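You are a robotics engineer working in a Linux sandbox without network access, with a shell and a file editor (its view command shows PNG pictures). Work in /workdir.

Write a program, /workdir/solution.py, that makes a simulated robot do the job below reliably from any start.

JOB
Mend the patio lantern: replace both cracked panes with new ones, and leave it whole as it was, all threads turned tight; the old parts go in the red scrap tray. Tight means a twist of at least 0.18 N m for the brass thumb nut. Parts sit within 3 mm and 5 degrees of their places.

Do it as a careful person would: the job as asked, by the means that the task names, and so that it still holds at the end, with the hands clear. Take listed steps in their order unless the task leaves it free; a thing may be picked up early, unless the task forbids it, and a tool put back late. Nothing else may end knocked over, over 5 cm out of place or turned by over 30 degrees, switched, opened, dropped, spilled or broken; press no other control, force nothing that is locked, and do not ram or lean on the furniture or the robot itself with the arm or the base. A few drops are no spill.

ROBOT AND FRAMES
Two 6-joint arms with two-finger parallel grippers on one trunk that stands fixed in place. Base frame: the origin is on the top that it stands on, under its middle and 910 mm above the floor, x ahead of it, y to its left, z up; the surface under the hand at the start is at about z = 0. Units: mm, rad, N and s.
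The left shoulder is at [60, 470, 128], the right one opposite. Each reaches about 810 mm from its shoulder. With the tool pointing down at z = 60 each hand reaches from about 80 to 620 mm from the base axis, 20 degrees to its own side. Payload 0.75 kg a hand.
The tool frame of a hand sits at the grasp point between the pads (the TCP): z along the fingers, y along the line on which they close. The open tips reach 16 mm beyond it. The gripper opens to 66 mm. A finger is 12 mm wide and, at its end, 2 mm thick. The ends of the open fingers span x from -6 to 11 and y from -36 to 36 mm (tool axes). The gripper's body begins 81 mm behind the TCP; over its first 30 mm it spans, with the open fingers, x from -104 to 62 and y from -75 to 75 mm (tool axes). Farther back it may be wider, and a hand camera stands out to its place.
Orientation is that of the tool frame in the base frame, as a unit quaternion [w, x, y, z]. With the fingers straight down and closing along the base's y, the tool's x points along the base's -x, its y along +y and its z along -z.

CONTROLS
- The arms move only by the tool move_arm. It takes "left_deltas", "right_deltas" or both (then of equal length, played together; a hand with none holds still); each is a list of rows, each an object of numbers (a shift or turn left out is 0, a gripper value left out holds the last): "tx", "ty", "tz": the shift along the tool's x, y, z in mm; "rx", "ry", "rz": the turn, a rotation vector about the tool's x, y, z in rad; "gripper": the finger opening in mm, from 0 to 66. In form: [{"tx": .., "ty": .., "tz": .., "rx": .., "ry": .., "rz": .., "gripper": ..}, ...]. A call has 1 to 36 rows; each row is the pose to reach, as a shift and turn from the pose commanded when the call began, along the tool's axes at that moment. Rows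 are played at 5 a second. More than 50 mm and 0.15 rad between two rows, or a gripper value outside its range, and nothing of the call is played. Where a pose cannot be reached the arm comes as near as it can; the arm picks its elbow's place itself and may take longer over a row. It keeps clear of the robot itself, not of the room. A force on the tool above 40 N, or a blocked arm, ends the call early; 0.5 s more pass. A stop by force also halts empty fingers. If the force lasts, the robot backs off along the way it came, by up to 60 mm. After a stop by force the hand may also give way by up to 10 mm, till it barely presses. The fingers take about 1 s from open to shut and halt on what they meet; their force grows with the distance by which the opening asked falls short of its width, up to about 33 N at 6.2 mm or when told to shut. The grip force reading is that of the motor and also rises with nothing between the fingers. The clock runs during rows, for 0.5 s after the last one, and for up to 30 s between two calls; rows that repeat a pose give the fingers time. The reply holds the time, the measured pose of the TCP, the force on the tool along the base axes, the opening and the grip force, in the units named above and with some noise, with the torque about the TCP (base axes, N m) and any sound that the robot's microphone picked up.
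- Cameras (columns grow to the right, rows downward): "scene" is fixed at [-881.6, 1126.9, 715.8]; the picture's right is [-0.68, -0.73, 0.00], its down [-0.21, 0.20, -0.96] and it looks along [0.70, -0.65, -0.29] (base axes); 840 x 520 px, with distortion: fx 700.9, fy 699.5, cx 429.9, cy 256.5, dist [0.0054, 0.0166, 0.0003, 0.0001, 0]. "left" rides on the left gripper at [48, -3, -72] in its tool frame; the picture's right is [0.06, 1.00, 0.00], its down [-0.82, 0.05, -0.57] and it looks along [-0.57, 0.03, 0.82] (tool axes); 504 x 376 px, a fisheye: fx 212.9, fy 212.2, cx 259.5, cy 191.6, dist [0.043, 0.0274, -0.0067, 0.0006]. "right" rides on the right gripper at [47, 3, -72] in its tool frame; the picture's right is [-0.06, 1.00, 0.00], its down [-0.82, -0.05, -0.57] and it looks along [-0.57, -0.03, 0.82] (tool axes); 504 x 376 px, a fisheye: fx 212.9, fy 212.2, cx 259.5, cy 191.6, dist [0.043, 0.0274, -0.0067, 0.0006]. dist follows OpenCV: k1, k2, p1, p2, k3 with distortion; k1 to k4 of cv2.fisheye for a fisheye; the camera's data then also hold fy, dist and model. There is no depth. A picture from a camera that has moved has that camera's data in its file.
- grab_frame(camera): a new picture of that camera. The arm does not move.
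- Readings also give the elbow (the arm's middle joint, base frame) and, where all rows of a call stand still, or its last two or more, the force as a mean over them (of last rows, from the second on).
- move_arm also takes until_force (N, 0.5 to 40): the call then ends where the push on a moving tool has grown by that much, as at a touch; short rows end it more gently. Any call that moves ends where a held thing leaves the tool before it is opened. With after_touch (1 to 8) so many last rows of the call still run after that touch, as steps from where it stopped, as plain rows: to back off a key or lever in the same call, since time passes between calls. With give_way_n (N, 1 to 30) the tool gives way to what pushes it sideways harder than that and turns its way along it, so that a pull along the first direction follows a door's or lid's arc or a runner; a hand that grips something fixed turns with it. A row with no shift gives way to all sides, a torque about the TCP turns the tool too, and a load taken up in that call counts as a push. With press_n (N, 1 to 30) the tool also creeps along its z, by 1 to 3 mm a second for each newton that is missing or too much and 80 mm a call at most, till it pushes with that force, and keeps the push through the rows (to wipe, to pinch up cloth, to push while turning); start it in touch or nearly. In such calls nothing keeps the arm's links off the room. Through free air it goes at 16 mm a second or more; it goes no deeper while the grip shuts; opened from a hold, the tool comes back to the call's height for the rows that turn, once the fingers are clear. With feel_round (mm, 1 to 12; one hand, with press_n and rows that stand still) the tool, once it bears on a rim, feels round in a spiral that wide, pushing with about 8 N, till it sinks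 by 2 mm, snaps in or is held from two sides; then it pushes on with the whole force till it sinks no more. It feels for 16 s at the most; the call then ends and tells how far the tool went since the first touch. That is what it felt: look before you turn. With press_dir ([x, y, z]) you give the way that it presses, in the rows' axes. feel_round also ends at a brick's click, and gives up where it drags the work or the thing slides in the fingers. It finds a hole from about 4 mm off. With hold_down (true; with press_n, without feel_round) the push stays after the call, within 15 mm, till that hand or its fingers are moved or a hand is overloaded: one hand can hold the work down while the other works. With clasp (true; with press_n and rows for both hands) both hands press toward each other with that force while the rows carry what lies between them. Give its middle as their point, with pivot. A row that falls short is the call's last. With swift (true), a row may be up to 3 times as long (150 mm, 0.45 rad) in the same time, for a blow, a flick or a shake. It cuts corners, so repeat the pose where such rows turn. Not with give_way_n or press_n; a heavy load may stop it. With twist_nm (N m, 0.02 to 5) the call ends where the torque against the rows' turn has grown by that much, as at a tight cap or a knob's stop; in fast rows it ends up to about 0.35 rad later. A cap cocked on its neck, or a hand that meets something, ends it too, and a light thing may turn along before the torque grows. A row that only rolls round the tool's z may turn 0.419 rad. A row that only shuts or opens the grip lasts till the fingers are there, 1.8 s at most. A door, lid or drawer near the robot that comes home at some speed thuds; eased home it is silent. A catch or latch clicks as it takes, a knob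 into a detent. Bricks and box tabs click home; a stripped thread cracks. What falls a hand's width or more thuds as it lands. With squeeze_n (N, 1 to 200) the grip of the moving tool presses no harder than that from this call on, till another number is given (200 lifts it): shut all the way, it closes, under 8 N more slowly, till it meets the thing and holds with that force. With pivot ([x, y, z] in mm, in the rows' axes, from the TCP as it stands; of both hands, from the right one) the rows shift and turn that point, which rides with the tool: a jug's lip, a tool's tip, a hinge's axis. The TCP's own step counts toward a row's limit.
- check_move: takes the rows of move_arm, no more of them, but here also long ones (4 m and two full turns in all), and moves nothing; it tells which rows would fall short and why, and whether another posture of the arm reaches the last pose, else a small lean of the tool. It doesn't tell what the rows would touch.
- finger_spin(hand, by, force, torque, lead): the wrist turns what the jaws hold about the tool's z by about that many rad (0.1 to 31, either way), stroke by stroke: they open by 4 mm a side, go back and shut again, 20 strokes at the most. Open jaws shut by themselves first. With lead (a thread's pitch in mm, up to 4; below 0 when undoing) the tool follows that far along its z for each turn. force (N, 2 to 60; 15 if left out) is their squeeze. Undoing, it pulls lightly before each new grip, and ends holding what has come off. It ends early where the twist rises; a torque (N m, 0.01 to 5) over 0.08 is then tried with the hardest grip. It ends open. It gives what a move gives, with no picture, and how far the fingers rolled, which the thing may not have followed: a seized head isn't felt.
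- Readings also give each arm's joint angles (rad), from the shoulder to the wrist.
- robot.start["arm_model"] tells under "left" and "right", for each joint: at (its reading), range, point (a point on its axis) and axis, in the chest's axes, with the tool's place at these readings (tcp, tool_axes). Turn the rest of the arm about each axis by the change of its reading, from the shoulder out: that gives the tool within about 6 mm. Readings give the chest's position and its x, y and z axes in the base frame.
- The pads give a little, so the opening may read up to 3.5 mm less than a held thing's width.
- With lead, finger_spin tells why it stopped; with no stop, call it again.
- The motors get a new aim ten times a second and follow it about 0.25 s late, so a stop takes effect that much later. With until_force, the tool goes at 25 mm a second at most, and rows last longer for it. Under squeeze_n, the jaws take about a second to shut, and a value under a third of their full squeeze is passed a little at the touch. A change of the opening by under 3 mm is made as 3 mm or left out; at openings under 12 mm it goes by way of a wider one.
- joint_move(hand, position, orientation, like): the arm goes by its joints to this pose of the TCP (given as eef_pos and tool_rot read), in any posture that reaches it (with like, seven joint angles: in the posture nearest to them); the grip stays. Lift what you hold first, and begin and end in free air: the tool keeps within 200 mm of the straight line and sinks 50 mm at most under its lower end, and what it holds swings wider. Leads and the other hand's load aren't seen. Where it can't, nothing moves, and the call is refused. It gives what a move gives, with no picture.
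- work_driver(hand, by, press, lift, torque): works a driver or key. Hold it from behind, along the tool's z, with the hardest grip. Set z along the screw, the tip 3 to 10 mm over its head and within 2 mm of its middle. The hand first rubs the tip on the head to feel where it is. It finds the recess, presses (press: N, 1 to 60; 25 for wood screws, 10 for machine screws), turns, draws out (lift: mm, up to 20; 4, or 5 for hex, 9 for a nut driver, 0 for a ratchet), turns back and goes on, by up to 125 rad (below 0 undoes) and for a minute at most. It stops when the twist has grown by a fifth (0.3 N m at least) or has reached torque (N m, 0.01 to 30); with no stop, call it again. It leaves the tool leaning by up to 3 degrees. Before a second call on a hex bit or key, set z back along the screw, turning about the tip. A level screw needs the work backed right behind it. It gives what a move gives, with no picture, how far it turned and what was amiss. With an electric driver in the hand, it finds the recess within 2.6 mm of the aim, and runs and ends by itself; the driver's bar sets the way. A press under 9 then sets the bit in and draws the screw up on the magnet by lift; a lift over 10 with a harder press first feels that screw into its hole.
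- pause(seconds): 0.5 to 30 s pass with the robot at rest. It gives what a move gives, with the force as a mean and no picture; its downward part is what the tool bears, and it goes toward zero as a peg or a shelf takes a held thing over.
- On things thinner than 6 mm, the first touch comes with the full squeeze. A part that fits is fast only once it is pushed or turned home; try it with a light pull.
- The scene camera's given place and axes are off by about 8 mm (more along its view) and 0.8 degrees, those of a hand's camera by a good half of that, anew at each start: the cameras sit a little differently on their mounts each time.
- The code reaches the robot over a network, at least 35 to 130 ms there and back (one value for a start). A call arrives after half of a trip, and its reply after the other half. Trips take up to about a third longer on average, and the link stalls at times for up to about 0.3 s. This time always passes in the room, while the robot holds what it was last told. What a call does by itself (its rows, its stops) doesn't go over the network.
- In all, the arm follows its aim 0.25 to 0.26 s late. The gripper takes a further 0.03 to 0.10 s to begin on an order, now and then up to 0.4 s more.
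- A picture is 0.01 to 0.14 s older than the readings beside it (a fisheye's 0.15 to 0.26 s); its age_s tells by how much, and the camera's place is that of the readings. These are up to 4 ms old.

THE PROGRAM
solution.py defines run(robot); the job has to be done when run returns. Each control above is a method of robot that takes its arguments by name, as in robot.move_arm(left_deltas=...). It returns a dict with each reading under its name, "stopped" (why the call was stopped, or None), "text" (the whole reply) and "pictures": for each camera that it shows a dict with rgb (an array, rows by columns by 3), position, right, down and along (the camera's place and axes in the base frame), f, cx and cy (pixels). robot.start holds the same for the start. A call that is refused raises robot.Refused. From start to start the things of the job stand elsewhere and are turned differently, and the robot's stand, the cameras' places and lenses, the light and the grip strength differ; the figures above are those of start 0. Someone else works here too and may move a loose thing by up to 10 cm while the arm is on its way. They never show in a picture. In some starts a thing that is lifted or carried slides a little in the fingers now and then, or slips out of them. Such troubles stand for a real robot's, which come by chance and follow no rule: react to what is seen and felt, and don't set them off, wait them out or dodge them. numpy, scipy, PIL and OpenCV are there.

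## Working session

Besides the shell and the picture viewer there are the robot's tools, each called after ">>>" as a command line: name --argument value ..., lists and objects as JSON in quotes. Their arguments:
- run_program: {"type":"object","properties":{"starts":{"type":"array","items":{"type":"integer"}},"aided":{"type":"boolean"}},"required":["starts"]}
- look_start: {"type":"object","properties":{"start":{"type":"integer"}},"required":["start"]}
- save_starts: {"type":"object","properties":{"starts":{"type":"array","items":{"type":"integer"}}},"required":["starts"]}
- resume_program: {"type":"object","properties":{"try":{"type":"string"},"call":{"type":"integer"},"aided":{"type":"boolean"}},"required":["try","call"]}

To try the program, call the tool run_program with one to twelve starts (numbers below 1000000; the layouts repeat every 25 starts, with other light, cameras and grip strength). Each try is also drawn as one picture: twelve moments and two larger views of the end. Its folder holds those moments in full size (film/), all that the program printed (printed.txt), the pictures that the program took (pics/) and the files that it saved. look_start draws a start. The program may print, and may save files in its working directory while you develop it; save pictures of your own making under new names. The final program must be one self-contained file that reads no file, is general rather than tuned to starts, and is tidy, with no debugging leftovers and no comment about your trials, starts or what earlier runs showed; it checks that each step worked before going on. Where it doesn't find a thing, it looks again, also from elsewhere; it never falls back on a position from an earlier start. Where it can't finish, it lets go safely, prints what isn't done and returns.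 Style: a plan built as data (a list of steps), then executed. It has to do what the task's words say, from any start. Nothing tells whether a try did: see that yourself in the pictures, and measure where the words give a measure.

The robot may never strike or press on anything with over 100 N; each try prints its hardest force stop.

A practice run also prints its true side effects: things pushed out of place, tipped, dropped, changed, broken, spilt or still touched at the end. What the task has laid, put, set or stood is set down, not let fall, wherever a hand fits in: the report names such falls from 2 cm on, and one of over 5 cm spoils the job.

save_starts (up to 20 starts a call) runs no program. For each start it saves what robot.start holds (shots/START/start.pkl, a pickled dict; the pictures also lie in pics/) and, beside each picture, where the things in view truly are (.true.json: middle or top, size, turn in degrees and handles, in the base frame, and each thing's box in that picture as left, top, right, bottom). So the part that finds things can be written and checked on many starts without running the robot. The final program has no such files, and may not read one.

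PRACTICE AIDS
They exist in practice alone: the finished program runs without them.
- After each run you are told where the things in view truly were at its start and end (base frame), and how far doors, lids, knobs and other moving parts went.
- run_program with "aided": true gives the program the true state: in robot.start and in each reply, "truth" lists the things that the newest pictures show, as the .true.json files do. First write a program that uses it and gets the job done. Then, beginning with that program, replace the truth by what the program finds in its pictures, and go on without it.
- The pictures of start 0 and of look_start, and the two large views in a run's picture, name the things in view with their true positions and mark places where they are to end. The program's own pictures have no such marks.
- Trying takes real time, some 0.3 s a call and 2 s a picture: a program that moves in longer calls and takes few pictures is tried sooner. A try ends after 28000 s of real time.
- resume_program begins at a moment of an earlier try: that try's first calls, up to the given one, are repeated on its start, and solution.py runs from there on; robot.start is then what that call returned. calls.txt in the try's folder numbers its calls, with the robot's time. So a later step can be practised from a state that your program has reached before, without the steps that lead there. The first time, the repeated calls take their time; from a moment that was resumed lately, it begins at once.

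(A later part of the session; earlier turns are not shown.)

>>> run_program --starts '[50,51,52,53,54,55,56,57,58,59,60,61]' --aided true

```text
start 50: the program ran to its end; ended at 395 s after 179 calls; force stops 0; side effects: none; picture: runs/035_start50/film.png
truly, at the start (base frame, mm): patio lantern middle [167.0, 38.0, 85.0], turned -136.0 degrees; lantern pane middle [243.0, 254.0, 65.0], turned -89.0 degrees; lantern pane middle [296.0, 255.0, 65.0], turned -89.0 degrees; lantern pane middle [202.0, 2.0, 85.0], turned -136.0 degrees; lantern pane middle [203.0, 73.0, 85.0], turned -46.0 degrees; lantern frame middle [167.0, 38.0, 148.0], turned -136.0 degrees; lantern roof middle [167.0, 38.0, 189.0], turned -136.0 degrees; brass thumb nut middle [168.0, 112.0, 165.0], turned -136.0 degrees; brass thumb nut middle [166.0, -36.0, 165.0], turned -136.0 degrees; cracked pane middle [132.0, 74.0, 85.0], turned -136.0 degrees; cracked pane middle [131.0, 3.0, 85.0], turned -46.0 degrees; scrap tray top [267.0, -231.0, 4.0], turned -76.0 degrees; pane block middle [269.0, 254.0, 17.0], turned -89.0 degrees; red scrap tray middle [267.0, -231.0, 15.0], turned -76.0 degrees; leaflet middle [685.0, 174.0, 133.0], turned -82.0 degrees
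truly, at the end (base frame, mm): patio lantern middle [259.0, 42.0, 85.0], turned 156.0 degrees; lantern pane middle [243.0, 254.0, 65.0], turned -89.0 degrees; lantern pane middle [296.0, 255.0, 65.0], turned -89.0 degrees; lantern pane middle [238.0, -4.0, 85.0], turned 156.0 degrees; lantern pane middle [304.0, 22.0, 85.0], turned -114.0 degrees; lantern frame middle [259.0, 42.0, 148.0], turned 156.0 degrees; lantern roof middle [259.0, 42.0, 189.0], turned 156.0 degrees; brass thumb nut middle [574.0, 154.0, 9.0], turned 25.0 degrees; brass thumb nut middle [189.0, 15.0, 165.0], turned 156.0 degrees; cracked pane middle [279.0, 87.0, 85.0], turned 156.0 degrees; cracked pane middle [213.0, 62.0, 85.0], turned -114.0 degrees; scrap tray top [267.0, -231.0, 4.0], turned -76.0 degrees; leaflet middle [686.0, 174.0, 133.0], turned -82.0 degrees; pane block middle [269.0, 254.0, 17.0], turned -89.0 degrees; red scrap tray middle [267.0, -231.0, 15.0], turned -76.0 degrees
[154] take off the first nut: the first nut has slipped out of the fingers
[167] take off the first nut: there is no grasp for the first nut
[170] take off the first nut: there is no grasp for the first nut
[173] take off the first nut: there is no grasp for the first nut
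[176] take off the first nut: there is no grasp for the first nut
[179] take off the first nut: there is no grasp for the first nut
[179] GAVE UP at 3

start 51: the program ran to its end; ended at 1655 s after 931 calls; force stops 0; side effects: none; picture: runs/035_start51/film.png
truly, at the start (base frame, mm): patio lantern middle [159.0, -4.0, 85.0], turned 84.0 degrees; lantern pane middle [227.0, -209.0, 65.0], turned 88.0 degrees; lantern pane middle [174.0, -207.0, 65.0], turned 88.0 degrees; lantern pane middle [110.0, 1.0, 85.0], turned 84.0 degrees; lantern pane middle [154.0, -53.0, 85.0], turned 174.0 degrees; lantern frame middle [159.0, -4.0, 148.0], turned 84.0 degrees; lantern roof middle [159.0, -4.0, 189.0], turned 84.0 degrees; brass thumb nut middle [206.0, -61.0, 165.0], turned 84.0 degrees; brass thumb nut middle [112.0, 54.0, 165.0], turned 84.0 degrees; cracked pane middle [209.0, -9.0, 85.0], turned 84.0 degrees; cracked pane middle [164.0, 46.0, 85.0], turned 174.0 degrees; scrap tray top [235.0, 238.0, 4.0], turned 100.0 degrees; red scrap tray middle [235.0, 238.0, 15.0], turned 100.0 degrees; pane block middle [201.0, -208.0, 17.0], turned 88.0 degrees
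truly, at the end (base frame, mm): patio lantern middle [164.0, -8.0, 85.0], turned 84.0 degrees; lantern pane middle [168.0, 43.0, 85.0], turned -6.0 degrees; lantern pane middle [213.0, -13.0, 85.0], turned 84.0 degrees; lantern pane middle [114.0, -3.0, 85.0], turned 84.0 degrees; lantern pane middle [159.0, -57.0, 85.0], turned 174.0 degrees; lantern frame middle [164.0, -7.0, 148.0], turned 84.0 degrees; lantern roof middle [163.0, -7.0, 189.0], turned 84.0 degrees; brass thumb nut middle [211.0, -65.0, 165.0], turned 69.0 degrees; brass thumb nut middle [117.0, 50.0, 165.0], turned 106.0 degrees; cracked pane middle [236.0, 263.0, 6.0], turned -1.0 degrees; cracked pane middle [244.0, 217.0, 9.0], turned 155.0 degrees; scrap tray top [235.0, 238.0, 4.0], turned 100.0 degrees; red scrap tray middle [235.0, 238.0, 15.0], turned 100.0 degrees; pane block middle [199.0, -208.0, 17.0], turned 88.0 degrees

start 52: the program ran to its end; ended at 1597 s after 891 calls; force stops 0; side effects: none; picture: runs/035_start52/film.png
truly, at the start (base frame, mm): patio lantern middle [219.0, -54.0, 85.0], turned -19.0 degrees; lantern pane middle [298.0, -253.0, 65.0], turned 87.0 degrees; lantern pane middle [245.0, -250.0, 65.0], turned 87.0 degrees; lantern pane middle [235.0, -6.0, 85.0], turned -19.0 degrees; lantern pane middle [172.0, -38.0, 85.0], turned 71.0 degrees; lantern frame middle [219.0, -54.0, 148.0], turned -19.0 degrees; lantern roof middle [219.0, -54.0, 189.0], turned -19.0 degrees; brass thumb nut middle [153.0, -86.0, 165.0], turned -19.0 degrees; brass thumb nut middle [286.0, -21.0, 165.0], turned -19.0 degrees; cracked pane middle [203.0, -101.0, 85.0], turned -19.0 degrees; cracked pane middle [267.0, -70.0, 85.0], turned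 71.0 degrees; scrap tray top [257.0, 259.0, 4.0], turned 79.0 degrees; pane block middle [272.0, -252.0, 17.0], turned 87.0 degrees; red scrap tray middle [257.0, 259.0, 15.0], turned 79.0 degrees
truly, at the end (base frame, mm): patio lantern middle [228.0, -48.0, 85.0], turned -22.0 degrees; lantern pane middle [275.0, -66.0, 85.0], turned -112.0 degrees; lantern pane middle [209.0, -93.0, 85.0], turned -22.0 degrees; lantern pane middle [247.0, -1.0, 85.0], turned -22.0 degrees; lantern pane middle [182.0, -29.0, 85.0], turned 68.0 degrees; lantern frame middle [227.0, -48.0, 148.0], turned -22.0 degrees; lantern roof middle [227.0, -48.0, 189.0], turned -22.0 degrees; brass thumb nut middle [160.0, -77.0, 165.0], turned 10.0 degrees; brass thumb nut middle [297.0, -19.0, 165.0], turned -144.0 degrees; cracked pane middle [258.0, 234.0, 6.0], turned -31.0 degrees; cracked pane middle [253.0, 218.0, 9.0], turned 135.0 degrees; scrap tray top [257.0, 259.0, 4.0], turned 79.0 degrees; pane block middle [271.0, -252.0, 17.0], turned 86.0 degrees; red scrap tray middle [257.0, 259.0, 15.0], turned 79.0 degrees

start 53: the program ran to its end; ended at 864 s after 442 calls; force stops 0; side effects: none; picture: runs/035_start53/film.png
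truly, at the start (base frame, mm): patio lantern middle [299.0, 124.0, 85.0], turned 56.0 degrees; lantern pane middle [204.0, -126.0, 65.0], turned 63.0 degrees; lantern pane middle [157.0, -102.0, 65.0], turned 63.0 degrees; lantern pane middle [257.0, 153.0, 85.0], turned 56.0 degrees; lantern pane middle [270.0, 83.0, 85.0], turned 146.0 degrees; lantern frame middle [299.0, 124.0, 148.0], turned 56.0 degrees; lantern roof middle [299.0, 124.0, 189.0], turned 56.0 degrees; brass thumb nut middle [312.0, 51.0, 165.0], turned 56.0 degrees; brass thumb nut middle [285.0, 197.0, 165.0], turned 56.0 degrees; cracked pane middle [340.0, 96.0, 85.0], turned 56.0 degrees; cracked pane middle [327.0, 166.0, 85.0], turned 146.0 degrees; scrap tray top [258.0, 392.0, 4.0], turned 54.0 degrees; red scrap tray middle [258.0, 392.0, 15.0], turned 54.0 degrees
truly, at the end (base frame, mm): patio lantern middle [298.0, 124.0, 85.0], turned 55.0 degrees; lantern pane middle [223.0, 770.0, 7.0], turned -75.0 degrees; lantern pane middle [232.0, 785.0, 4.0], turned -61.0 degrees; lantern pane middle [257.0, 153.0, 85.0], turned 55.0 degrees; lantern pane middle [269.0, 83.0, 85.0], turned 145.0 degrees; lantern frame middle [418.0, 272.0, 5.0], turned 60.0 degrees; lantern roof middle [301.0, 671.0, 36.0], turned 150.0 degrees; brass thumb nut middle [392.0, 541.0, 9.0], turned 38.0 degrees; brass thumb nut middle [373.0, 501.0, 9.0], turned 36.0 degrees; cracked pane middle [277.0, 413.0, 6.0], turned -30.0 degrees; cracked pane middle [286.0, 428.0, 9.0], turned 152.0 degrees; scrap tray top [258.0, 392.0, 4.0], turned 54.0 degrees; red scrap tray middle [258.0, 392.0, 15.0], turned 54.0 degrees
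[376] fit the first new pane: the left arm can't reach [191. 751.  98.]
[418] fit the first new pane: the left arm can't reach [185. 748.  99.]
[418] fit the first new pane: there is no new pane within reach
[442] fit the first new pane: there is no new pane within reach
[442] fit the first new pane: there is no new pane within reach
[442] fit the first new pane: there is no new pane within reach
[442] GAVE UP at 9

start 54: the program ran to its end; ended at 569 s after 274 calls; force stops 0; side effects: lantern nut on the floor; picture: runs/035_start54/film.png
truly, at the start (base frame, mm): patio lantern middle [358.0, -36.0, 85.0], turned 115.0 degrees; lantern pane middle [239.0, -245.0, 65.0], turned 90.0 degrees; lantern pane middle [186.0, -244.0, 65.0], turned 90.0 degrees; lantern pane middle [313.0, -58.0, 85.0], turned 115.0 degrees; lantern pane middle [379.0, -82.0, 85.0], turned -155.0 degrees; lantern frame middle [358.0, -36.0, 148.0], turned 115.0 degrees; lantern roof middle [358.0, -36.0, 189.0], turned 115.0 degrees; brass thumb nut middle [428.0, -62.0, 165.0], turned 115.0 degrees; brass thumb nut middle [288.0, -11.0, 165.0], turned 115.0 degrees; cracked pane middle [403.0, -15.0, 85.0], turned 115.0 degrees; cracked pane middle [337.0, 9.0, 85.0], turned -155.0 degrees; scrap tray top [177.0, 232.0, 4.0], turned 92.0 degrees; pane block middle [213.0, -245.0, 17.0], turned 90.0 degrees; red scrap tray middle [177.0, 232.0, 15.0], turned 92.0 degrees
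truly, at the end (base frame, mm): patio lantern middle [348.0, -150.0, 85.0], turned 110.0 degrees; lantern pane middle [239.0, -245.0, 65.0], turned 90.0 degrees; lantern pane middle [186.0, -244.0, 65.0], turned 90.0 degrees; lantern pane middle [366.0, -197.0, 85.0], turned -160.0 degrees; lantern frame middle [348.0, -150.0, 148.0], turned 110.0 degrees; lantern roof middle [348.0, -150.0, 189.0], turned 110.0 degrees; cracked pane middle [332.0, -103.0, 85.0], turned -160.0 degrees; scrap tray top [177.0, 232.0, 4.0], turned 92.0 degrees; pane block middle [213.0, -245.0, 17.0], turned 90.0 degrees; red scrap tray middle [177.0, 232.0, 15.0], turned 92.0 degrees
[213] take off the second nut: the second nut has slipped out of the fingers
[226] take off the second nut: the second nut is not to be seen
[238] take off the second nut: the second nut is not to be seen
[250] take off the second nut: the second nut is not to be seen
[262] take off the second nut: the second nut is not to be seen
[274] take off the second nut: the second nut is not to be seen
[274] GAVE UP at 4

start 55: the program ran to its end; ended at 1882 s after 992 calls; force stops 0; side effects: none; picture: runs/035_start55/film.png
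truly, at the start (base frame, mm): patio lantern middle [286.0, 76.0, 85.0], turned 23.0 degrees; lantern pane middle [306.0, -201.0, 65.0], turned 74.0 degrees; lantern pane middle [255.0, -186.0, 65.0], turned 74.0 degrees; lantern pane middle [266.0, 121.0, 85.0], turned 23.0 degrees; lantern pane middle [240.0, 56.0, 85.0], turned 113.0 degrees; lantern frame middle [286.0, 76.0, 148.0], turned 23.0 degrees; lantern roof middle [286.0, 76.0, 189.0], turned 23.0 degrees; brass thumb nut middle [258.0, 7.0, 165.0], turned 23.0 degrees; brass thumb nut middle [313.0, 144.0, 165.0], turned 23.0 degrees; cracked pane middle [306.0, 30.0, 85.0], turned 23.0 degrees; cracked pane middle [332.0, 95.0, 85.0], turned 113.0 degrees; scrap tray top [316.0, 352.0, 4.0], turned 101.0 degrees; red scrap tray middle [316.0, 352.0, 15.0], turned 101.0 degrees; pane block middle [280.0, -193.0, 17.0], turned 74.0 degrees
truly, at the end (base frame, mm): patio lantern middle [276.0, 64.0, 85.0], turned 20.0 degrees; lantern pane middle [322.0, 81.0, 85.0], turned -70.0 degrees; lantern pane middle [292.0, 17.0, 85.0], turned 20.0 degrees; lantern pane middle [260.0, 111.0, 85.0], turned 20.0 degrees; lantern pane middle [229.0, 46.0, 85.0], turned 110.0 degrees; lantern frame middle [275.0, 64.0, 148.0], turned 20.0 degrees; lantern roof middle [276.0, 64.0, 189.0], turned 20.0 degrees; brass thumb nut middle [244.0, -3.0, 165.0], turned 11.0 degrees; brass thumb nut middle [307.0, 131.0, 165.0], turned 54.0 degrees; cracked pane middle [324.0, 314.0, 6.0], turned -15.0 degrees; cracked pane middle [328.0, 332.0, 9.0], turned -21.0 degrees; scrap tray top [316.0, 352.0, 4.0], turned 101.0 degrees; red scrap tray middle [316.0, 352.0, 15.0], turned 101.0 degrees; pane block middle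 [279.0, -193.0, 17.0], turned 74.0 degrees

start 56: the program ran to its end; ended at 439 s after 194 calls; force stops 0; side effects: none; picture: runs/035_start56/film.png
truly, at the start (base frame, mm): patio lantern middle [159.0, -72.0, 85.0], turned -4.0 degrees; lantern pane middle [233.0, -310.0, 65.0], turned 92.0 degrees; lantern pane middle [180.0, -313.0, 65.0], turned 92.0 degrees; lantern pane middle [162.0, -22.0, 85.0], turned -4.0 degrees; lantern pane middle [109.0, -68.0, 85.0], turned 86.0 degrees; lantern frame middle [159.0, -72.0, 148.0], turned -4.0 degrees; lantern roof middle [159.0, -72.0, 189.0], turned -4.0 degrees; brass thumb nut middle [103.0, -120.0, 165.0], turned -4.0 degrees; brass thumb nut middle [215.0, -23.0, 165.0], turned -4.0 degrees; cracked pane middle [155.0, -122.0, 85.0], turned -4.0 degrees; cracked pane middle [209.0, -75.0, 85.0], turned 86.0 degrees; scrap tray top [206.0, 174.0, 4.0], turned 117.0 degrees; pane block middle [207.0, -312.0, 17.0], turned 92.0 degrees
truly, at the end (base frame, mm): patio lantern middle [207.0, -96.0, 85.0], turned 32.0 degrees; lantern pane middle [233.0, -310.0, 65.0], turned 92.0 degrees; lantern pane middle [180.0, -313.0, 65.0], turned 92.0 degrees; lantern pane middle [181.0, -53.0, 85.0], turned 32.0 degrees; lantern pane middle [165.0, -122.0, 85.0], turned 122.0 degrees; lantern frame middle [207.0, -96.0, 148.0], turned 32.0 degrees; lantern roof middle [207.0, -96.0, 189.0], turned 32.0 degrees; brass thumb nut middle [385.0, -398.0, 12.0], turned -14.0 degrees; brass thumb nut middle [224.0, -23.0, 165.0], turned 32.0 degrees; cracked pane middle [234.0, -138.0, 85.0], turned 32.0 degrees; cracked pane middle [250.0, -69.0, 85.0], turned 122.0 degrees; scrap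 tray top [206.0, 174.0, 4.0], turned 117.0 degrees; pane block middle [207.0, -312.0, 17.0], turned 92.0 degrees
[132] take off the first nut: the first nut has slipped out of the fingers
[145] take off the first nut: the first nut is not to be seen
[157] take off the first nut: the first nut is not to be seen
[170] take off the first nut: the first nut is not to be seen
[182] take off the first nut: the first nut is not to be seen
[194] take off the first nut: the first nut is not to be seen
[194] GAVE UP at 3

start 57: the program ran to its end; ended at 1749 s after 971 calls; force stops 0; side effects: none; picture: runs/035_start57/film.png
truly, at the start (base frame, mm): patio lantern middle [76.0, 163.0, 85.0], turned -59.0 degrees; lantern pane middle [231.0, 350.0, 65.0], turned -71.0 degrees; lantern pane middle [282.0, 367.0, 65.0], turned -71.0 degrees; lantern pane middle [118.0, 189.0, 85.0], turned -59.0 degrees; lantern pane middle [49.0, 206.0, 85.0], turned 31.0 degrees; lantern frame middle [76.0, 163.0, 148.0], turned -59.0 degrees; lantern roof middle [76.0, 163.0, 189.0], turned -59.0 degrees; brass thumb nut middle [3.0, 180.0, 165.0], turned -59.0 degrees; brass thumb nut middle [148.0, 146.0, 165.0], turned -59.0 degrees; cracked pane middle [102.0, 120.0, 85.0], turned 31.0 degrees; scrap tray top [223.0, -149.0, 4.0], turned -90.0 degrees; pane block middle [257.0, 359.0, 17.0], turned -71.0 degrees
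truly, at the end (base frame, mm): patio lantern middle [93.0, 162.0, 85.0], turned -51.0 degrees; lantern pane middle [125.0, 123.0, 85.0], turned -140.0 degrees; lantern pane middle [62.0, 200.0, 85.0], turned 39.0 degrees; lantern frame middle [92.0, 162.0, 148.0], turned -50.0 degrees; lantern roof middle [92.0, 162.0, 189.0], turned -50.0 degrees; brass thumb nut middle [20.0, 169.0, 165.0], turned -114.0 degrees; brass thumb nut middle [167.0, 155.0, 165.0], turned -45.0 degrees; cracked pane middle [233.0, -166.0, 6.0], turned -19.0 degrees; cracked pane middle [229.0, -173.0, 9.0], turned 146.0 degrees; scrap tray top [223.0, -147.0, 4.0], turned -90.0 degrees; pane block middle [255.0, 359.0, 17.0], turned -71.0 degrees
[227] take off the second nut: the second nut has slipped out of the fingers
[637] put back the first nut: the fingers have missed the first nut

start 58: the program ran to its end; ended at 1473 s after 853 calls; force stops 0; side effects: none; picture: runs/035_start58/film.png
truly, at the start (base frame, mm): patio lantern middle [202.0, -149.0, 85.0], turned -152.0 degrees; lantern pane middle [221.0, 62.0, 65.0], turned -96.0 degrees; lantern pane middle [274.0, 56.0, 65.0], turned -96.0 degrees; lantern pane middle [225.0, -193.0, 85.0], turned -152.0 degrees; lantern pane middle [246.0, -126.0, 85.0], turned -62.0 degrees; lantern frame middle [202.0, -149.0, 148.0], turned -152.0 degrees; lantern roof middle [202.0, -149.0, 189.0], turned -152.0 degrees; brass thumb nut middle [224.0, -78.0, 165.0], turned -152.0 degrees; brass thumb nut middle [180.0, -220.0, 165.0], turned -152.0 degrees; cracked pane middle [178.0, -105.0, 85.0], turned -152.0 degrees; cracked pane middle [158.0, -173.0, 85.0], turned -62.0 degrees; scrap tray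 top [289.0, -431.0, 4.0], turned -85.0 degrees; red scrap tray middle [289.0, -431.0, 15.0], turned -85.0 degrees
truly, at the end (base frame, mm): patio lantern middle [181.0, -153.0, 85.0], turned -140.0 degrees; lantern pane middle [148.0, -115.0, 85.0], turned 40.0 degrees; lantern pane middle [142.0, -185.0, 85.0], turned -50.0 degrees; lantern pane middle [213.0, -191.0, 85.0], turned -140.0 degrees; lantern pane middle [219.0, -120.0, 85.0], turned -50.0 degrees; lantern frame middle [181.0, -154.0, 148.0], turned -140.0 degrees; lantern roof middle [181.0, -154.0, 189.0], turned -140.0 degrees; brass thumb nut middle [187.0, -79.0, 165.0], turned -110.0 degrees; brass thumb nut middle [174.0, -227.0, 165.0], turned 158.0 degrees; cracked pane middle [285.0, -401.0, 6.0], turned 10.0 degrees; cracked pane middle [282.0, -387.0, 9.0], turned -167.0 degrees; scrap tray top [289.0, -431.0, 4.0], turned -85.0 degrees; red scrap tray middle [289.0, -431.0, 15.0], turned -85.0 degrees
[424] fit the second new pane: the fingers don't get round the block

start 59: the program ran to its end; ended at 1565 s after 844 calls; force stops 0; side effects: none; picture: runs/035_start59/film.png
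truly, at the start (base frame, mm): patio lantern middle [259.0, -8.0, 85.0], turned 1.0 degrees; lantern pane middle [208.0, -216.0, 65.0], turned 87.0 degrees; lantern pane middle [155.0, -214.0, 65.0], turned 87.0 degrees; lantern pane middle [258.0, 42.0, 85.0], turned 1.0 degrees; lantern pane middle [209.0, -9.0, 85.0], turned 91.0 degrees; lantern frame middle [259.0, -8.0, 148.0], turned 1.0 degrees; lantern roof middle [259.0, -8.0, 189.0], turned 1.0 degrees; brass thumb nut middle [208.0, -62.0, 165.0], turned 1.0 degrees; brass thumb nut middle [310.0, 45.0, 165.0], turned 1.0 degrees; cracked pane middle [260.0, -58.0, 85.0], turned 1.0 degrees; cracked pane middle [309.0, -7.0, 85.0], turned 91.0 degrees; scrap tray top [268.0, 256.0, 4.0], turned 119.0 degrees; pane block middle [181.0, -215.0, 17.0], turned 87.0 degrees; red scrap tray middle [268.0, 256.0, 15.0], turned 119.0 degrees
truly, at the end (base frame, mm): patio lantern middle [251.0, -16.0, 85.0], turned -1.0 degrees; lantern pane middle [301.0, -17.0, 85.0], turned 90.0 degrees; lantern pane middle [250.0, -66.0, 85.0], turned -1.0 degrees; lantern pane middle [251.0, 34.0, 85.0], turned -1.0 degrees; lantern pane middle [201.0, -16.0, 85.0], turned 90.0 degrees; lantern frame middle [251.0, -16.0, 148.0], turned -1.0 degrees; lantern roof middle [250.0, -16.0, 189.0], turned 0.0 degrees; brass thumb nut middle [198.0, -68.0, 165.0], turned -28.0 degrees; brass thumb nut middle [304.0, 36.0, 165.0], turned 88.0 degrees; cracked pane middle [264.0, 281.0, 6.0], turned 19.0 degrees; cracked pane middle [254.0, 291.0, 9.0], turned 4.0 degrees; scrap tray top [268.0, 256.0, 4.0], turned 119.0 degrees; red scrap tray middle [268.0, 256.0, 15.0], turned 119.0 degrees; pane block middle [181.0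, -215.0, 17.0], turned 87.0 degrees

start 60: the program ran to its end; ended at 1596 s after 894 calls; force stops 0; side effects: none; picture: runs/035_start60/film.png
truly, at the start (base frame, mm): patio lantern middle [173.0, 4.0, 85.0], turned 102.0 degrees; lantern pane middle [240.0, -213.0, 65.0], turned 110.0 degrees; lantern pane middle [190.0, -232.0, 65.0], turned 110.0 degrees; lantern pane middle [124.0, -7.0, 85.0], turned 102.0 degrees; lantern pane middle [183.0, -45.0, 85.0], turned -168.0 degrees; lantern frame middle [173.0, 4.0, 148.0], turned 102.0 degrees; lantern roof middle [173.0, 4.0, 189.0], turned 102.0 degrees; brass thumb nut middle [235.0, -37.0, 165.0], turned 102.0 degrees; brass thumb nut middle [110.0, 44.0, 165.0], turned 102.0 degrees; cracked pane middle [222.0, 14.0, 85.0], turned 102.0 degrees; cracked pane middle [162.0, 53.0, 85.0], turned -168.0 degrees; scrap tray top [241.0, 268.0, 4.0], turned 61.0 degrees; red scrap tray middle [241.0, 268.0, 15.0], turned 61.0 degrees; pane block middle [215.0, -222.0, 17.0], turned 110.0 degrees
truly, at the end (base frame, mm): patio lantern middle [167.0, 0.0, 85.0], turned 95.0 degrees; lantern pane middle [162.0, 51.0, 85.0], turned 5.0 degrees; lantern pane middle [216.0, 4.0, 85.0], turned 95.0 degrees; lantern pane middle [116.0, -4.0, 85.0], turned 95.0 degrees; lantern pane middle [171.0, -49.0, 85.0], turned -175.0 degrees; lantern frame middle [167.0, 0.0, 148.0], turned 95.0 degrees; lantern roof middle [168.0, -1.0, 189.0], turned 95.0 degrees; brass thumb nut middle [224.0, -47.0, 165.0], turned 64.0 degrees; cracked pane middle [227.0, 243.0, 6.0], turned -49.0 degrees; cracked pane middle [219.0, 236.0, 9.0], turned 130.0 degrees; scrap tray top [241.0, 268.0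, 4.0], turned 61.0 degrees; red scrap tray middle [241.0, 268.0, 15.0], turned 61.0 degrees; pane block middle [214.0, -223.0, 17.0], turned 110.0 degrees

start 61: the program ran to its end; ended at 1614 s after 875 calls; force stops 0; side effects: none; picture: runs/035_start61/film.png
truly, at the start (base frame, mm): patio lantern middle [106.0, 166.0, 85.0], turned -124.0 degrees; lantern pane middle [221.0, 377.0, 65.0], turned -99.0 degrees; lantern pane middle [273.0, 369.0, 65.0], turned -99.0 degrees; lantern pane middle [148.0, 138.0, 85.0], turned -124.0 degrees; lantern pane middle [134.0, 208.0, 85.0], turned -34.0 degrees; lantern frame middle [106.0, 166.0, 148.0], turned -124.0 degrees; lantern roof middle [106.0, 166.0, 189.0], turned -124.0 degrees; brass thumb nut middle [92.0, 239.0, 165.0], turned -124.0 degrees; brass thumb nut middle [121.0, 93.0, 165.0], turned -124.0 degrees; cracked pane middle [65.0, 194.0, 85.0], turned -124.0 degrees; cracked pane middle [79.0, 125.0, 85.0], turned -34.0 degrees; scrap tray top [254.0, -111.0, 4.0], turned -101.0 degrees; pane block middle [247.0, 373.0, 17.0], turned -99.0 degrees
truly, at the end (base frame, mm): patio lantern middle [117.0, 164.0, 85.0], turned -130.0 degrees; lantern pane middle [78.0, 196.0, 85.0], turned -130.0 degrees; lantern pane middle [85.0, 125.0, 85.0], turned 140.0 degrees; lantern pane middle [156.0, 132.0, 85.0], turned -130.0 degrees; lantern pane middle [148.0, 202.0, 85.0], turned -40.0 degrees; lantern frame middle [117.0, 165.0, 148.0], turned -130.0 degrees; lantern roof middle [116.0, 165.0, 189.0], turned -130.0 degrees; brass thumb nut middle [110.0, 237.0, 165.0], turned -79.0 degrees; brass thumb nut middle [123.0, 90.0, 165.0], turned -114.0 degrees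; cracked pane middle [246.0, -143.0, 6.0], turned -32.0 degrees; cracked pane middle [247.0, -153.0, 9.0], turned 138.0 degrees; scrap tray top [255.0, -111.0, 4.0], turned -101.0 degrees; pane block middle [246.0, 373.0, 17.0], turned -98.0 degrees
```

```bash
cd /workdir && for s in 50 54 56 57; do echo "##### $s"; grep -n -B22 -A8 'slipped' runs/035_start$s/out.txt | cut -c1-230 | head -n 42; done
```

```text
##### 50
53-[84 t207] approach left lantern at (162.5,38.4,193.0 yaw -120.8 tilt 10.0) err [ 0.17  0.57  0.04 -0.16 -0.09 -0.08] q [-1.25  0.2   1.43 -0.21  1.37  0.8 ] 
54-[97 t229] recognise left lantern (211.4,16.4,0.8 yaw 8.1 tilt 0.3) q 0.99 n 238 <patio lantern [216.0, 17.0, 85.0] -172.0 0> 
55-[97 t229] pivot [-68. -68.  -0.] -36 -> (211.5,17.4,0.8 yaw 8.1 tilt 0.0) 
56-[97 t229] plan_walk [(1, -1, -33)] 
57-[101 t237] recognise left lantern (211.3,15.8,0.5 yaw 8.1 tilt 0.3) q 0.90 n 233 <patio lantern [216.0, 17.0, 85.0] -172.0 0> 
58-[103 t242] approach left lantern at (211.3,16.8,192.5 yaw -81.9 tilt 0.0) err [ 0.64 -0.15  0.32  0.02  0.27  0.03] q [-1.22  0.42  1.09 -0.08  1.61  0.14] 
59-[116 t264] recognise left lantern (253.5,40.9,0.3 yaw -24.4 tilt 0.3) q 0.93 n 229 <patio lantern [258.0, 42.0, 85.0] 156.0 0> 
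60-[116 t264] pivot [ 68. -68.  -0.] -33 -> (253.5,41.9,0.3 yaw -24.4 tilt 0.0) 
61-[116 t264] plan_walk [] 
62-=== STEP 3 call 116 t 264: take off the first nut
63-[120 t273] recognise left lantern (252.4,41.4,0.3 yaw -24.6 tilt 0.4) q 0.90 n 208 <patio lantern [258.0, 42.0, 85.0] 156.0 0> 
64-[121 t276] approach left lantern at (322.6,68.4,175.4 yaw 143.8 tilt 0.0) err [-0.68 -0.32 -0.13  0.05 -0.04 -0.02] q [-0.96  0.42  1.14 -0.08  1.56  2.74] 
65-[123 t281] felt_place [ 0.48 -0.14] grip [-0.94  0.86] end [0.28 1.95] 
66-[127 t291] felt_place [-0.24  0.58] grip [-0.23  0.67] end [-0.33  0.67] 
67-[131 t301] felt_place [0.09 0.18] grip [0.11 0.19] end [ 0.11 -0.02] 
68-[135 t311] felt_place [-0.07  0.11] grip [ 0.8  -0.51] end [ 0.   -0.59] 
69-[139 t321] felt_place [-0.05 -0.05] grip [ 0.3  -0.32] end [-0.   -0.41] 
70-[143 t330] felt_place [-0.03  0.28] grip [ 0.63 -0.16] end [ 0.04 -0.45] 
71-[147 t340] felt_place [-0.28 -0.15] grip [ 0.38 -0.65] end [-0.22 -0.73] 
72-[148 t341] comes_free True -1.4 
73-[149 t342] seize left first nut F [ 0.8 -1.2 -0.1] o 23.1 
74-   # 154 move_arm ['heard: thud, thud', 'stopped in row 9 (left hand): the held thing left the tool; the commanded pose is now the measured one']
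75:!!! [154] take off the first nut: the first nut has slipped out of the fingers
76-[158 t364] recognise left first nut NONE<brass thumb nut [574.0, 154.0, 9.0] 25.0 180> <brass thumb nut [189.0, 15.0, 165.0] 156.0 0> 
77-[161 t371] recognise left first nut NONE<brass thumb nut [574.0, 154.0, 9.0] 25.0 180> <brass thumb nut [189.0, 15.0, 165.0] 156.0 0> 
78-[164 t377] recognise left first nut NONE<brass thumb nut [574.0, 154.0, 9.0] 25.0 180> <brass thumb nut [189.0, 15.0, 165.0] 156.0 0> 
79-[167 t382] recognise left first nut (572.0,151.9,-6.6 yaw -0.0 tilt 4.4) q 0.86 n 19 <brass thumb nut [574.0, 154.0, 9.0] 25.0 180> <brass thumb nut [189.0, 15.0, 165.0] 156.0 0> 
80-!!! [167] take off the first nut: there is no grasp for the first nut
81-[170 t385] recognise left first nut (571.6,152.5,-13.8 yaw 0.0 tilt 8.5) q 0.96 n 22 <brass thumb nut [574.0, 154.0, 9.0] 25.0 180> <brass thumb nut [189.0, 15.0, 165.0] 156.0 0> 
82-!!! [170] take off the first nut: there is no grasp for the first nut
83-[173 t388] recognise left first nut (572.0,152.5,-19.4 yaw 0.1 tilt 12.5) q 0.91 n 21 <brass thumb nut [574.0, 154.0, 9.0] 25.0 180> <brass thumb nut [189.0, 15.0, 165.0] 156.0 0> 
##### 54
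64-[142 t312] felt_place [-0.07 -0.01] grip [-0.04  0.19] end [-0.03  0.01] 
65-[146 t322] felt_place [-0.07 -0.08] grip [-0.06  0.01] end [-0.06 -0.09] 
66-[147 t323] comes_free True -2.8 
67-[148 t324] seize right first nut F [-1.8 -1.7 -3.7] o 23.2 
68-[155 t345] measure_load True first nut in hand [-0.36 -0.09 20.41 -0.05  2.5  -0.  ] 
69-[158 t350] descend True z 34.4 miss [-1.5  -0.42  0.25] bear 1.5 F [ 1.2 -1.5  1.5] o 23.0 
70-[166 t358] descend False z 10.4 miss [-1.26 -0.31  9.54] bear 5.8 F [ 0.7 -1.7  5.7] o 23.0 
71-[166 t358] touch_down -0.5 at (348.7,-740.3,-0.5 yaw -29.9 tilt 0.2) 
72-[171 t365] recognise right first nut (347.4,-739.9,1.7 yaw -30.0 tilt 0.0) q 1.00 n 40 <brass thumb nut [416.0, -182.0, 165.0] 110.0 0> <brass thumb nut [346.0, -740.0, 9.0] -98.0 0> 
73-=== STEP 4 call 171 t 365: take off the second nut
74-[177 t381] recognise right lantern (349.6,-151.5,1.0 yaw 109.6 tilt 0.2) q 0.96 n 206 <patio lantern [348.0, -150.0, 85.0] 110.0 0> 
75-[180 t386] approach right lantern at (417.1,-183.0,176.4 yaw -119.7 tilt 0.0) err [ 0.01  0.77  0.   -0.08  0.11  0.15] q [0.67 0.35 1.27 0.03 1.53 2.74] 
76-[182 t391] felt_place [0.47 0.13] grip [ 0.37 -0.17] end [0.27 0.13] 
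77-[186 t401] felt_place [-0.08  0.05] grip [-0.29 -0.3 ] end [-0.69 -0.1 ] 
78-[192 t413] felt_place [-0.09 -0.04] grip [-0.11 -0.05] end [-0.12 -0.06] 
79-[196 t424] felt_place [-0.17 -0.21] grip [0.37 0.79] end [ 0.77 -0.02] 
80-[201 t436] felt_place [0.01 0.12] grip [-0.05 -0.  ] end [-0.16  0.09] 
81-[205 t446] felt_place [ 0.11 -0.04] grip [ 0.13 -0.03] end [ 0.13 -0.03] 
82-[209 t456] felt_place [-0.3  -0.56] grip [-0.27 -0.39] end [ 0.72 -0.39] 
83-[210 t457] comes_free True -3.0 
84-[211 t458] seize right second nut F [-1.1 -0.2 -3. ] o 23.0 
85-   # 213 move_arm ['heard: thud, thud', 'stopped in row 5 (right hand): the held thing left the tool; the commanded pose is now the measured one']
86:!!! [213] take off the second nut: the second nut has slipped out of the fingers
87-[217 t469] recognise right second nut NONE<brass thumb nut [1736.0, -1094.0, -898.0] -49.0 90> <brass thumb nut [346.0, -740.0, 9.0] -98.0 0> 
88-[220 t476] recognise right second nut NONE<brass thumb nut [1736.0, -1094.0, -898.0] -49.0 90> <brass thumb nut [346.0, -740.0, 9.0] -98.0 0> 
89-[223 t482] recognise right second nut NONE<brass thumb nut [1736.0, -1094.0, -898.0] -49.0 90> <brass thumb nut [346.0, -740.0, 9.0] -98.0 0> 
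90-[226 t486] recognise right second nut NONE<brass thumb nut [1736.0, -1094.0, -898.0] -49.0 90> <brass thumb nut [346.0, -740.0, 9.0] -98.0 0> 
91-!!! [226] take off the second nut: the second nut is not to be seen
92-[229 t489] recognise right second nut NONE<brass thumb nut [1736.0, -1094.0, -898.0] -49.0 90> <brass thumb nut [346.0, -740.0, 9.0] -98.0 0> 
93-[232 t496] recognise right second nut NONE<brass thumb nut [1736.0, -1094.0, -898.0] -49.0 90> <brass thumb nut [346.0, -740.0, 9.0] -98.0 0> 
94-[235 t503] recognise right second nut NONE<brass thumb nut [1736.0, -1094.0, -898.0] -49.0 90> <brass thumb nut [346.0, -740.0, 9.0] -98.0 0> 
##### 56
45-=== STEP 2 call 72 t 175: walk the lantern within reach
46-[73 t180] plan_walk [(-1, -1, 36)] 
47-[73 t180] plan_walk [(-1, -1, 36)] 
48-[73 t180] plan_walk [(-1, -1, 36)] 
49-[76 t187] recognise right lantern (162.4,-71.6,0.3 yaw 175.3 tilt 0.4) q 0.96 n 226 <patio lantern [159.0, -72.0, 85.0] -4.0 0> 
50-[79 t194] approach right lantern at (161.5,-72.4,192.3 yaw 130.3 tilt 10.0) err [ 0.22  0.53  0.16 -0.   -0.04  0.01] q [ 1.26  0.11  1.56  0.16  1.38 -0.98] 
51-[92 t216] recognise right lantern (210.6,-95.7,0.6 yaw -148.4 tilt 0.3) q 0.96 n 230 <patio lantern [207.0, -96.0, 85.0] 32.0 0> 
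52-[92 t216] pivot [-68. -68.   0.] 36 -> (210.1,-96.8,0.6 yaw -148.4 tilt 0.0) 
53-[92 t216] plan_walk [] 
54-=== STEP 3 call 92 t 216: take off the first nut
55-[98 t232] recognise right lantern (209.9,-97.2,0.6 yaw -148.2 tilt 0.1) q 1.00 n 218 <patio lantern [207.0, -96.0, 85.0] 32.0 0> 
56-[100 t236] approach right lantern at (192.8,-169.1,176.3 yaw -86.6 tilt 0.0) err [-0.12  0.05 -0.75 -0.06  0.18 -0.01] q [ 1.16 -0.09  1.84  0.01  1.38  2.74] 
57-[102 t241] felt_place [-0.05 -0.01] grip [-0.04 -0.22] end [-0.14 -0.11] 
58-[106 t251] felt_place [0.01 0.08] grip [0.01 0.2 ] end [0.01 0.1 ] 
59-[111 t262] felt_place [-0.09 -0.06] grip [-0.1  -0.08] end [-0.1  -0.08] 
60-[115 t272] felt_place [0.16 0.04] grip [ 0.19 -0.22] end [ 0.09 -0.02] 
61-[119 t282] felt_place [ 0.05 -0.04] grip [0.04 0.24] end [0.14 0.04] 
62-[123 t292] felt_place [ 0.02 -0.14] grip [-0.02  0.18] end [-0.12 -0.32] 
63-[127 t302] felt_place [-0.09  0.32] grip [-0.04 -0.18] end [-0.33  0.13] 
64-[128 t303] comes_free True -2.2 
65-[129 t304] seize right first nut F [ 0.5 -0.6 -1.8] o 23.3 
66-   # 132 move_arm ['heard: thud', 'stopped in row 32 (right hand): the held thing left the tool; the commanded pose is now the measured one']
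67:!!! [132] take off the first nut: the first nut has slipped out of the fingers
68-[136 t320] recognise right first nut NONE<brass thumb nut [385.0, -398.0, 12.0] -14.0 90> <brass thumb nut [224.0, -23.0, 165.0] 32.0 0> 
69-[139 t327] recognise right first nut NONE<brass thumb nut [385.0, -398.0, 12.0] -14.0 90> <brass thumb nut [224.0, -23.0, 165.0] 32.0 0> 
70-[142 t334] recognise right first nut NONE<brass thumb nut [385.0, -398.0, 12.0] -14.0 90> <brass thumb nut [224.0, -23.0, 165.0] 32.0 0> 
71-[145 t339] recognise right first nut NONE<brass thumb nut [385.0, -398.0, 12.0] -14.0 90> <brass thumb nut [224.0, -23.0, 165.0] 32.0 0> 
72-!!! [145] take off the first nut: the first nut is not to be seen
73-[148 t342] recognise right first nut NONE<brass thumb nut [385.0, -398.0, 12.0] -14.0 90> <brass thumb nut [224.0, -23.0, 165.0] 32.0 0> 
74-[151 t349] recognise right first nut NONE<brass thumb nut [385.0, -398.0, 12.0] -14.0 90> <brass thumb nut [224.0, -23.0, 165.0] 32.0 0> 
75-[154 t356] recognise right first nut NONE<brass thumb nut [385.0, -398.0, 12.0] -14.0 90> <brass thumb nut [224.0, -23.0, 165.0] 32.0 0> 
##### 57
73-[157 t354] felt_place [-0.1   0.11] grip [-0.02  0.05] end [-0.12  0.05] 
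74-[158 t355] comes_free True -2.1 
75-[159 t356] seize left first nut F [-0.6  1.7 -3.7] o 23.2 
76-[166 t374] measure_load True first nut in hand [-0.51 -0.03 18.79 -0.11  0.31  0.  ] 
77-[169 t379] descend True z 32.8 miss [-0.2  -0.47  0.25] bear 2.5 F [0.4 0.5 2.4] o 23.2 
78-[178 t388] descend False z 8.8 miss [-0.52 -0.75 10.9 ] bear 9.4 F [-1.5 -1.6  9.7] o 23.2 
79-[178 t388] touch_down 0.9 at (279.5,679.3,0.9 yaw 60.1 tilt 0.1) 
80-[183 t396] recognise left first nut (279.3,678.8,2.1 yaw 60.0 tilt 0.0) q 0.98 n 39 <brass thumb nut [273.0, 680.0, 9.0] 36.0 0> <brass thumb nut [213.0, 199.0, 165.0] 36.0 0> 
81-=== STEP 4 call 183 t 396: take off the second nut
82-[188 t412] recognise left lantern (203.8,123.6,1.1 yaw -144.3 tilt 0.4) q 0.93 n 131 <patio lantern [202.0, 126.0, 85.0] 36.0 0> 
83-[189 t414] approach left lantern at (216.4,197.9,176.2 yaw 143.7 tilt 0.0) err [ 0.65  0.04  0.36 -0.09  0.14  0.02] q [-1.04 -0.14  1.9   0.    1.39  2.74] 
84-[191 t419] felt_place [0.3  0.24] grip [ 0.7  -0.02] end [ 0.39 -0.33] 
85-[195 t429] felt_place [-0.   -0.14] grip [ 0.4  -0.46] end [ 0.08 -0.66] 
86-[199 t439] felt_place [-0.16  0.08] grip [-0.   -0.01] end [-0.21  0.28] 
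87-[203 t450] felt_place [ 0.07 -0.28] grip [ 0.45 -0.6 ] end [ 0.14 -0.6 ] 
88-[208 t461] felt_place [0.05 0.19] grip [-0.3   0.48] end [-0.01  0.58] 
89-[212 t471] felt_place [ 0.04 -0.16] grip [-0.06 -0.11] end [ 0.04 -0.01] 
90-[217 t483] felt_place [-0.08  0.16] grip [-0.01  0.14] end [-0.11  0.24] 
91-[218 t484] comes_free True -3.1 
92-[219 t485] seize left second nut F [ 0.2  0.6 -2.6] o 23.2 
93-[224 t498] measure_load True second nut in hand [-0.18 -0.02 18.71 -0.23  0.57 -0.  ] 
94-   # 227 move_arm ['stopped in row 4 (left hand): the held thing left the tool; the commanded pose is now the measured one']
95:!!! [227] take off the second nut: the second nut has slipped out of the fingers
96-[233 t513] recognise left second nut (348.6,678.8,3.6 yaw 59.8 tilt 0.3) q 1.00 n 27 <brass thumb nut [273.0, 680.0, 9.0] 36.0 0> <brass thumb nut [343.0, 681.0, 9.0] 36.0 0> 
97-[236 t517] recognise left second nut (348.5,678.2,4.7 yaw 59.8 tilt 2.1) q 1.00 n 39 <brass thumb nut [273.0, 680.0, 9.0] 36.0 0> <brass thumb nut [343.0, 681.0, 9.0] 36.0 0> 
98-[238 t522] approach left second nut at (348.7,678.8,23.2 yaw 59.8 tilt 2.1) err [ 0.05  0.23 -0.43  0.07  0.03  0.28] q [ 0.64  0.22  2.01 -0.02  0.96 -0.37] 
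99-[239 t523] seize left second nut F [ 1.2  1.1 -0.1] o 23.2 
100-[243 t530] measure_load True second nut in hand [ 0.16 -0.01 21.04 -0.49  0.52 -0.34] 
101-[246 t534] descend True z 35.0 miss [-0.13 -0.26  0.71] bear 2.4 F [1.  1.3 2.4] o 23.2 
102-[254 t543] descend False z 11.0 miss [ 0.15  0.06 12.8 ] bear 7.4 F [ 1.7 -0.3  7.3] o 23.2 
103-[254 t543] touch_down 2.8 at (350.2,680.1,2.8 yaw 60.0 tilt 0.2) 
```

```bash
cd /workdir && sed -n '/=== STEP 9/,$p' runs/035_start53/out.txt | cut -c1-230 | head -n 70
```

```text
=== STEP 9 call 339 t 670: fit the first new pane
[342 t678] recognise left block (177.6,-114.9,0.1 yaw 62.4 tilt 0.2) q 0.99 n 80 <pane block [181.0, -114.0, 17.0] 63.0 0> 
[346 t686] approach left block at (160.7,-93.1,107.0 yaw -117.6 tilt 15.0) err [ 0.4   0.    1.15  0.07  0.09 -0.03] q [-1.31  0.67  0.99 -0.23  1.32  0.69] 
[347 t687] seize left pane F [-1.3  0.4 -0.4] o 1.9 
[357 t717] descend True z 122.6 miss [ 2.44 -0.53 -1.12] bear 2.3 F [0.2 0.5 2.4] o 1.9 
[374 t734] descend False z 87.6 miss [3.74 0.83 8.2 ] bear 8.9 F [0.  0.9 8.9] o 1.9 
[374 t734] touch_down -1.8 at (184.0,761.1,-1.8 yaw -60.4 tilt 0.2) 
!!! [376] fit the first new pane: the left arm can't reach [191. 751.  98.]
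[382 t755] recognise left block (177.3,-115.2,-0.3 yaw 62.2 tilt 0.3) q 0.94 n 144 <pane block [181.0, -114.0, 17.0] 63.0 0> 
[389 t766] approach left block at (204.8,-116.8,106.7 yaw -117.8 tilt 20.0) err [ 2.54 -0.33  2.13  0.09  0.3  -0.11] q [-1.22  0.78  0.8  -0.3   1.35  0.78] 
[390 t768] seize left pane F [-1.6  5.9 -0.5] o 1.9 
[400 t798] descend True z 123.6 miss [ 2.37 -0.15 -1.41] bear 2.4 F [ 0.5 -0.1  2.4] o 1.9 
[416 t814] descend False z 88.6 miss [3.67 1.02 9.97] bear 9.2 F [ 0.5 -1.3  9.2] o 1.9 
[416 t814] touch_down -0.0 at (183.7,761.7,0.1 yaw -90.4 tilt 0.4) 
!!! [418] fit the first new pane: the left arm can't reach [185. 748.  99.]
!!! [418] fit the first new pane: there is no new pane within reach
[421 t824] recognise left lantern (299.1,121.4,-0.1 yaw 54.0 tilt 0.4) q 0.90 n 129 <patio lantern [298.0, 124.0, 85.0] 55.0 0> 
[425 t833] recognise right block (180.2,-113.9,-0.2 yaw 62.7 tilt 0.1) q 1.00 n 112 <pane block [180.0, -113.0, 17.0] 63.0 0> 
[429 t843] recognise left tray (263.9,391.3,-3.1 yaw 53.2 tilt 0.2) q 0.92 n 108 <red scrap tray [258.0, 392.0, 15.0] 54.0 0> 
[432 t847] recognise left first nut (379.8,499.4,0.9 yaw 60.0 tilt 0.0) q 1.00 n 24 <brass thumb nut [392.0, 541.0, 9.0] 38.0 0> <brass thumb nut [373.0, 501.0, 9.0] 36.0 0> 
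[435 t850] recognise left second nut (399.9,538.5,0.9 yaw 60.0 tilt 0.0) q 1.00 n 24 <brass thumb nut [392.0, 541.0, 9.0] 38.0 0> <brass thumb nut [373.0, 501.0, 9.0] 36.0 0> 
[438 t854] recognise left roof (310.1,670.9,-1.4 yaw 150.0 tilt 0.2) q 0.91 n 105 <lantern roof [301.0, 671.0, 36.0] 150.0 0> 
[441 t860] recognise left frame (422.0,268.2,-0.6 yaw 59.7 tilt 0.3) q 1.00 n 211 <lantern frame [418.0, 272.0, 5.0] 60.0 0> 
!!! [442] fit the first new pane: there is no new pane within reach
!!! [442] fit the first new pane: there is no new pane within reach
!!! [442] fit the first new pane: there is no new pane within reach
!!! [442] GAVE UP at 9
```

```bash
cd /workdir && cat dev/show.py; for x in "50 left 147 155" "54 right 209 214" "56 right 127 133" "57 left 217 228"; do set -- $x; echo "## $x"; python3 dev/show.py 035_start$1 $2 $3 $4 | cut -c1-220; done
```

```text
exec(open('/workdir/dev/off.py').read())
run,side,a,b=sys.argv[1],sys.argv[2],int(sys.argv[3]),int(sys.argv[4]); base=int(sys.argv[5]) if len(sys.argv)>5 else 0
C=pickle.load(open(glob.glob(f'/workdir/runs/{run}/log.pkl')[0],'rb'))
for i,(n,k,r) in enumerate(C):
    if a<=i+base<=b and side+'_eef_pos' in r:
        rows=k.get(side+'_deltas',[])
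        l=rows[-1] if rows else {}
        print(i+base,n[:5],len(rows),' '.join(f'{a}={v:.1f}' for a,v in l.items() if abs(v)>0.05 or a=='gripper'),{a:v for a,v in k.items() if 'deltas' not in a and n=='move_arm'} or '','|',np.array(r[side+'_eef_pos']),'F',np.array(r[side+'_contact_force']),'Tz',r[side+'_torque'][2],'o',r[side+'_opening'],r[side+'_gripper_force'])
## 50 left 147 155
147 move_ 15 rz=-5.5  | [323.4  66.  185. ] F [-2.   1.6  0.6] Tz -0.01 o 23.7 14.5
148 move_ 2 tx=0.2 ty=0.6 tz=-9.0  | [323.5  66.4 188.7] F [ 1.9 -2.2 -0.2] Tz -0.01 o 23.7 14.2
149 move_ 2 gripper=0.0 {'squeeze_n': 200} | [323.5  66.4 188.8] F [ 0.8 -1.2 -0.1] Tz 0.0 o 23.1 31.1
150 move_ 11 tx=1.2 ty=1.6 tz=-29.3  | [323.   67.5 220. ] F [-0.9  1.4 -1.4] Tz -0.02 o 23.1 30.4
151 move_ 7 tx=1.1 ty=2.7 tz=-45.9  | [323.   68.8 264.9] F [ 1.2 -2.2  1.6] Tz -0.04 o 23.1 31.0
152 move_ 11 tx=-177.1 ty=74.4 tz=-109.2 rx=0.1 ry=-0.1  | [222.2 239.3 370.1] F [ 0.5 -0.3 -0.5] Tz -0.01 o 23.1 31.2
153 move_ 25 tx=-49.8 ty=-76.8 tz=-0.3 rz=1.7  | [287.2 303.5 368.6] F [-0.6  0.  -2.3] Tz -0.01 o 23.1 31.0
154 move_ 14 tx=-125.6 ty=-126.0 tz=252.3 rx=0.1  | [405.2 201.5 172.1] F [ 0.6 -1.2  1.9] Tz 0.0 o 0.0 23.1
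155 joint 0   | [405.3 201.5 171.7] F [-2.   0.8 -1.8] Tz -0.01 o 0.0 23.1
## 54 right 209 214
209 move_ 15 rz=-5.5  | [ 415.5 -182.8  180.5] F [ 4.   3.1 -0.6] Tz -0.01 o 23.5 14.2
210 move_ 2 tx=0.6 ty=0.4 tz=-6.3  | [ 415.2 -182.8  183.8] F [-1.4  0.4 -3.3] Tz -0.06 o 23.5 14.7
211 move_ 2 gripper=0.0 {'squeeze_n': 200} | [ 415.2 -182.8  184.1] F [-1.1 -0.2 -3. ] Tz -0.02 o 23.0 31.6
212 move_ 11 tx=-0.5 ty=-0.9 tz=-29.1  | [ 414.  -183.6  214.7] F [-1.2 -0.3 -1.6] Tz 0.01 o 23.0 31.7
213 move_ 11 tx=-2.6 ty=-1.5 tz=-100.2  | [ 420.6 -178.2  265.5] F [5.1 4.  3.7] Tz 0.0 o 0.0 26.2
214 joint 0   | [ 420.4 -178.4  265.5] F [-3.4 -2.3 -3.1] Tz -0.01 o 0.0 25.9
## 56 right 127 133
127 move_ 15 rz=-5.5  | [ 189.6 -167.3  181.5] F [ 0.2 -0.1  6.6] Tz -0.02 o 23.5 15.4
128 move_ 2 tx=-0.1 ty=-0.2 tz=-8.2  | [ 189.3 -168.1  183.9] F [ 1.   1.2 -1.7] Tz 0.0 o 23.5 15.3
129 move_ 2 gripper=0.0 {'squeeze_n': 200} | [ 189.4 -168.   184.1] F [ 0.5 -0.6 -1.8] Tz 0.03 o 23.3 31.2
130 move_ 11 tx=-0.4 ty=0.1 tz=-28.0  | [ 189.2 -168.7  215.2] F [-0.7 -3.  -3.2] Tz 0.02 o 23.3 31.3
131 move_ 6 tx=-0.6 ty=0.1 tz=-46.1  | [ 189.3 -167.1  260.7] F [1.9 2.3 0.4] Tz 0.02 o 23.3 31.3
132 move_ 32 tx=-81.8 ty=345.0 tz=139.7 rz=2.8  | [ 368.6 -470.2  118.6] F [1.3 0.4 1.5] Tz 0.01 o 0.0 24.8
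133 joint 0   | [ 368.6 -470.4  118.5] F [-0.4  0.8  0.2] Tz -0.02 o 0.0 24.5
## 57 left 217 228
217 move_ 15 rz=-5.5  | [215.9 204.  182.6] F [-0.1  0.7 -0.7] Tz -0.04 o 23.6 15.3
218 move_ 2 tx=-0.3 tz=-6.1  | [215.3 204.2 185.3] F [ 0.5 -0.6 -2.8] Tz 0.02 o 23.6 15.9
219 move_ 2 gripper=0.0 {'squeeze_n': 200} | [215.2 204.  185.5] F [ 0.2  0.6 -2.6] Tz -0.02 o 23.2 31.4
220 move_ 11 tx=-0.5 ty=0.7 tz=-28.2  | [215.3 203.4 215.7] F [-0.3 -0.9 -0.4] Tz -0.01 o 23.2 32.1
221 move_ 6 tx=-0.5 ty=0.1 tz=-45.2  | [216.3 202.7 260.1] F [-0.5  0.5 -1.4] Tz 0.0 o 23.2 32.3
222 move_ 35 tx=-456.7 ty=-186.7 tz=197.8 rz=0.7  | [342.9 678.3  64.6] F [-2.5 -2.9 -2.5] Tz 0.05 o 23.2 31.9
223 pause 0   | [343.1 678.5  64.8] F [-2.5 -1.8 -1.3] Tz 0.03 o 23.2 32.0
225 move_ 4 tx=3.0 ty=1.3 tz=18.2  | [343.5 678.8  54.6] F [1. 0. 2.] Tz 0.05 o 23.2 32.0
226 move_ 4 ty=-0.1 tz=10.3  | [343.8 678.9  44.1] F [0.9 1.2 2.8] Tz 0.0 o 23.2 32.2
227 move_ 4 ty=-0.1 tz=10.3  | [343.2 678.7  33.7] F [0.8 0.2 2.8] Tz 0.0 o 0.0 25.7
228 joint 0   | [342.6 678.3  33.5] F [-1.5 -0.9 -1.4] Tz 0.0 o 0.0 25.9
```

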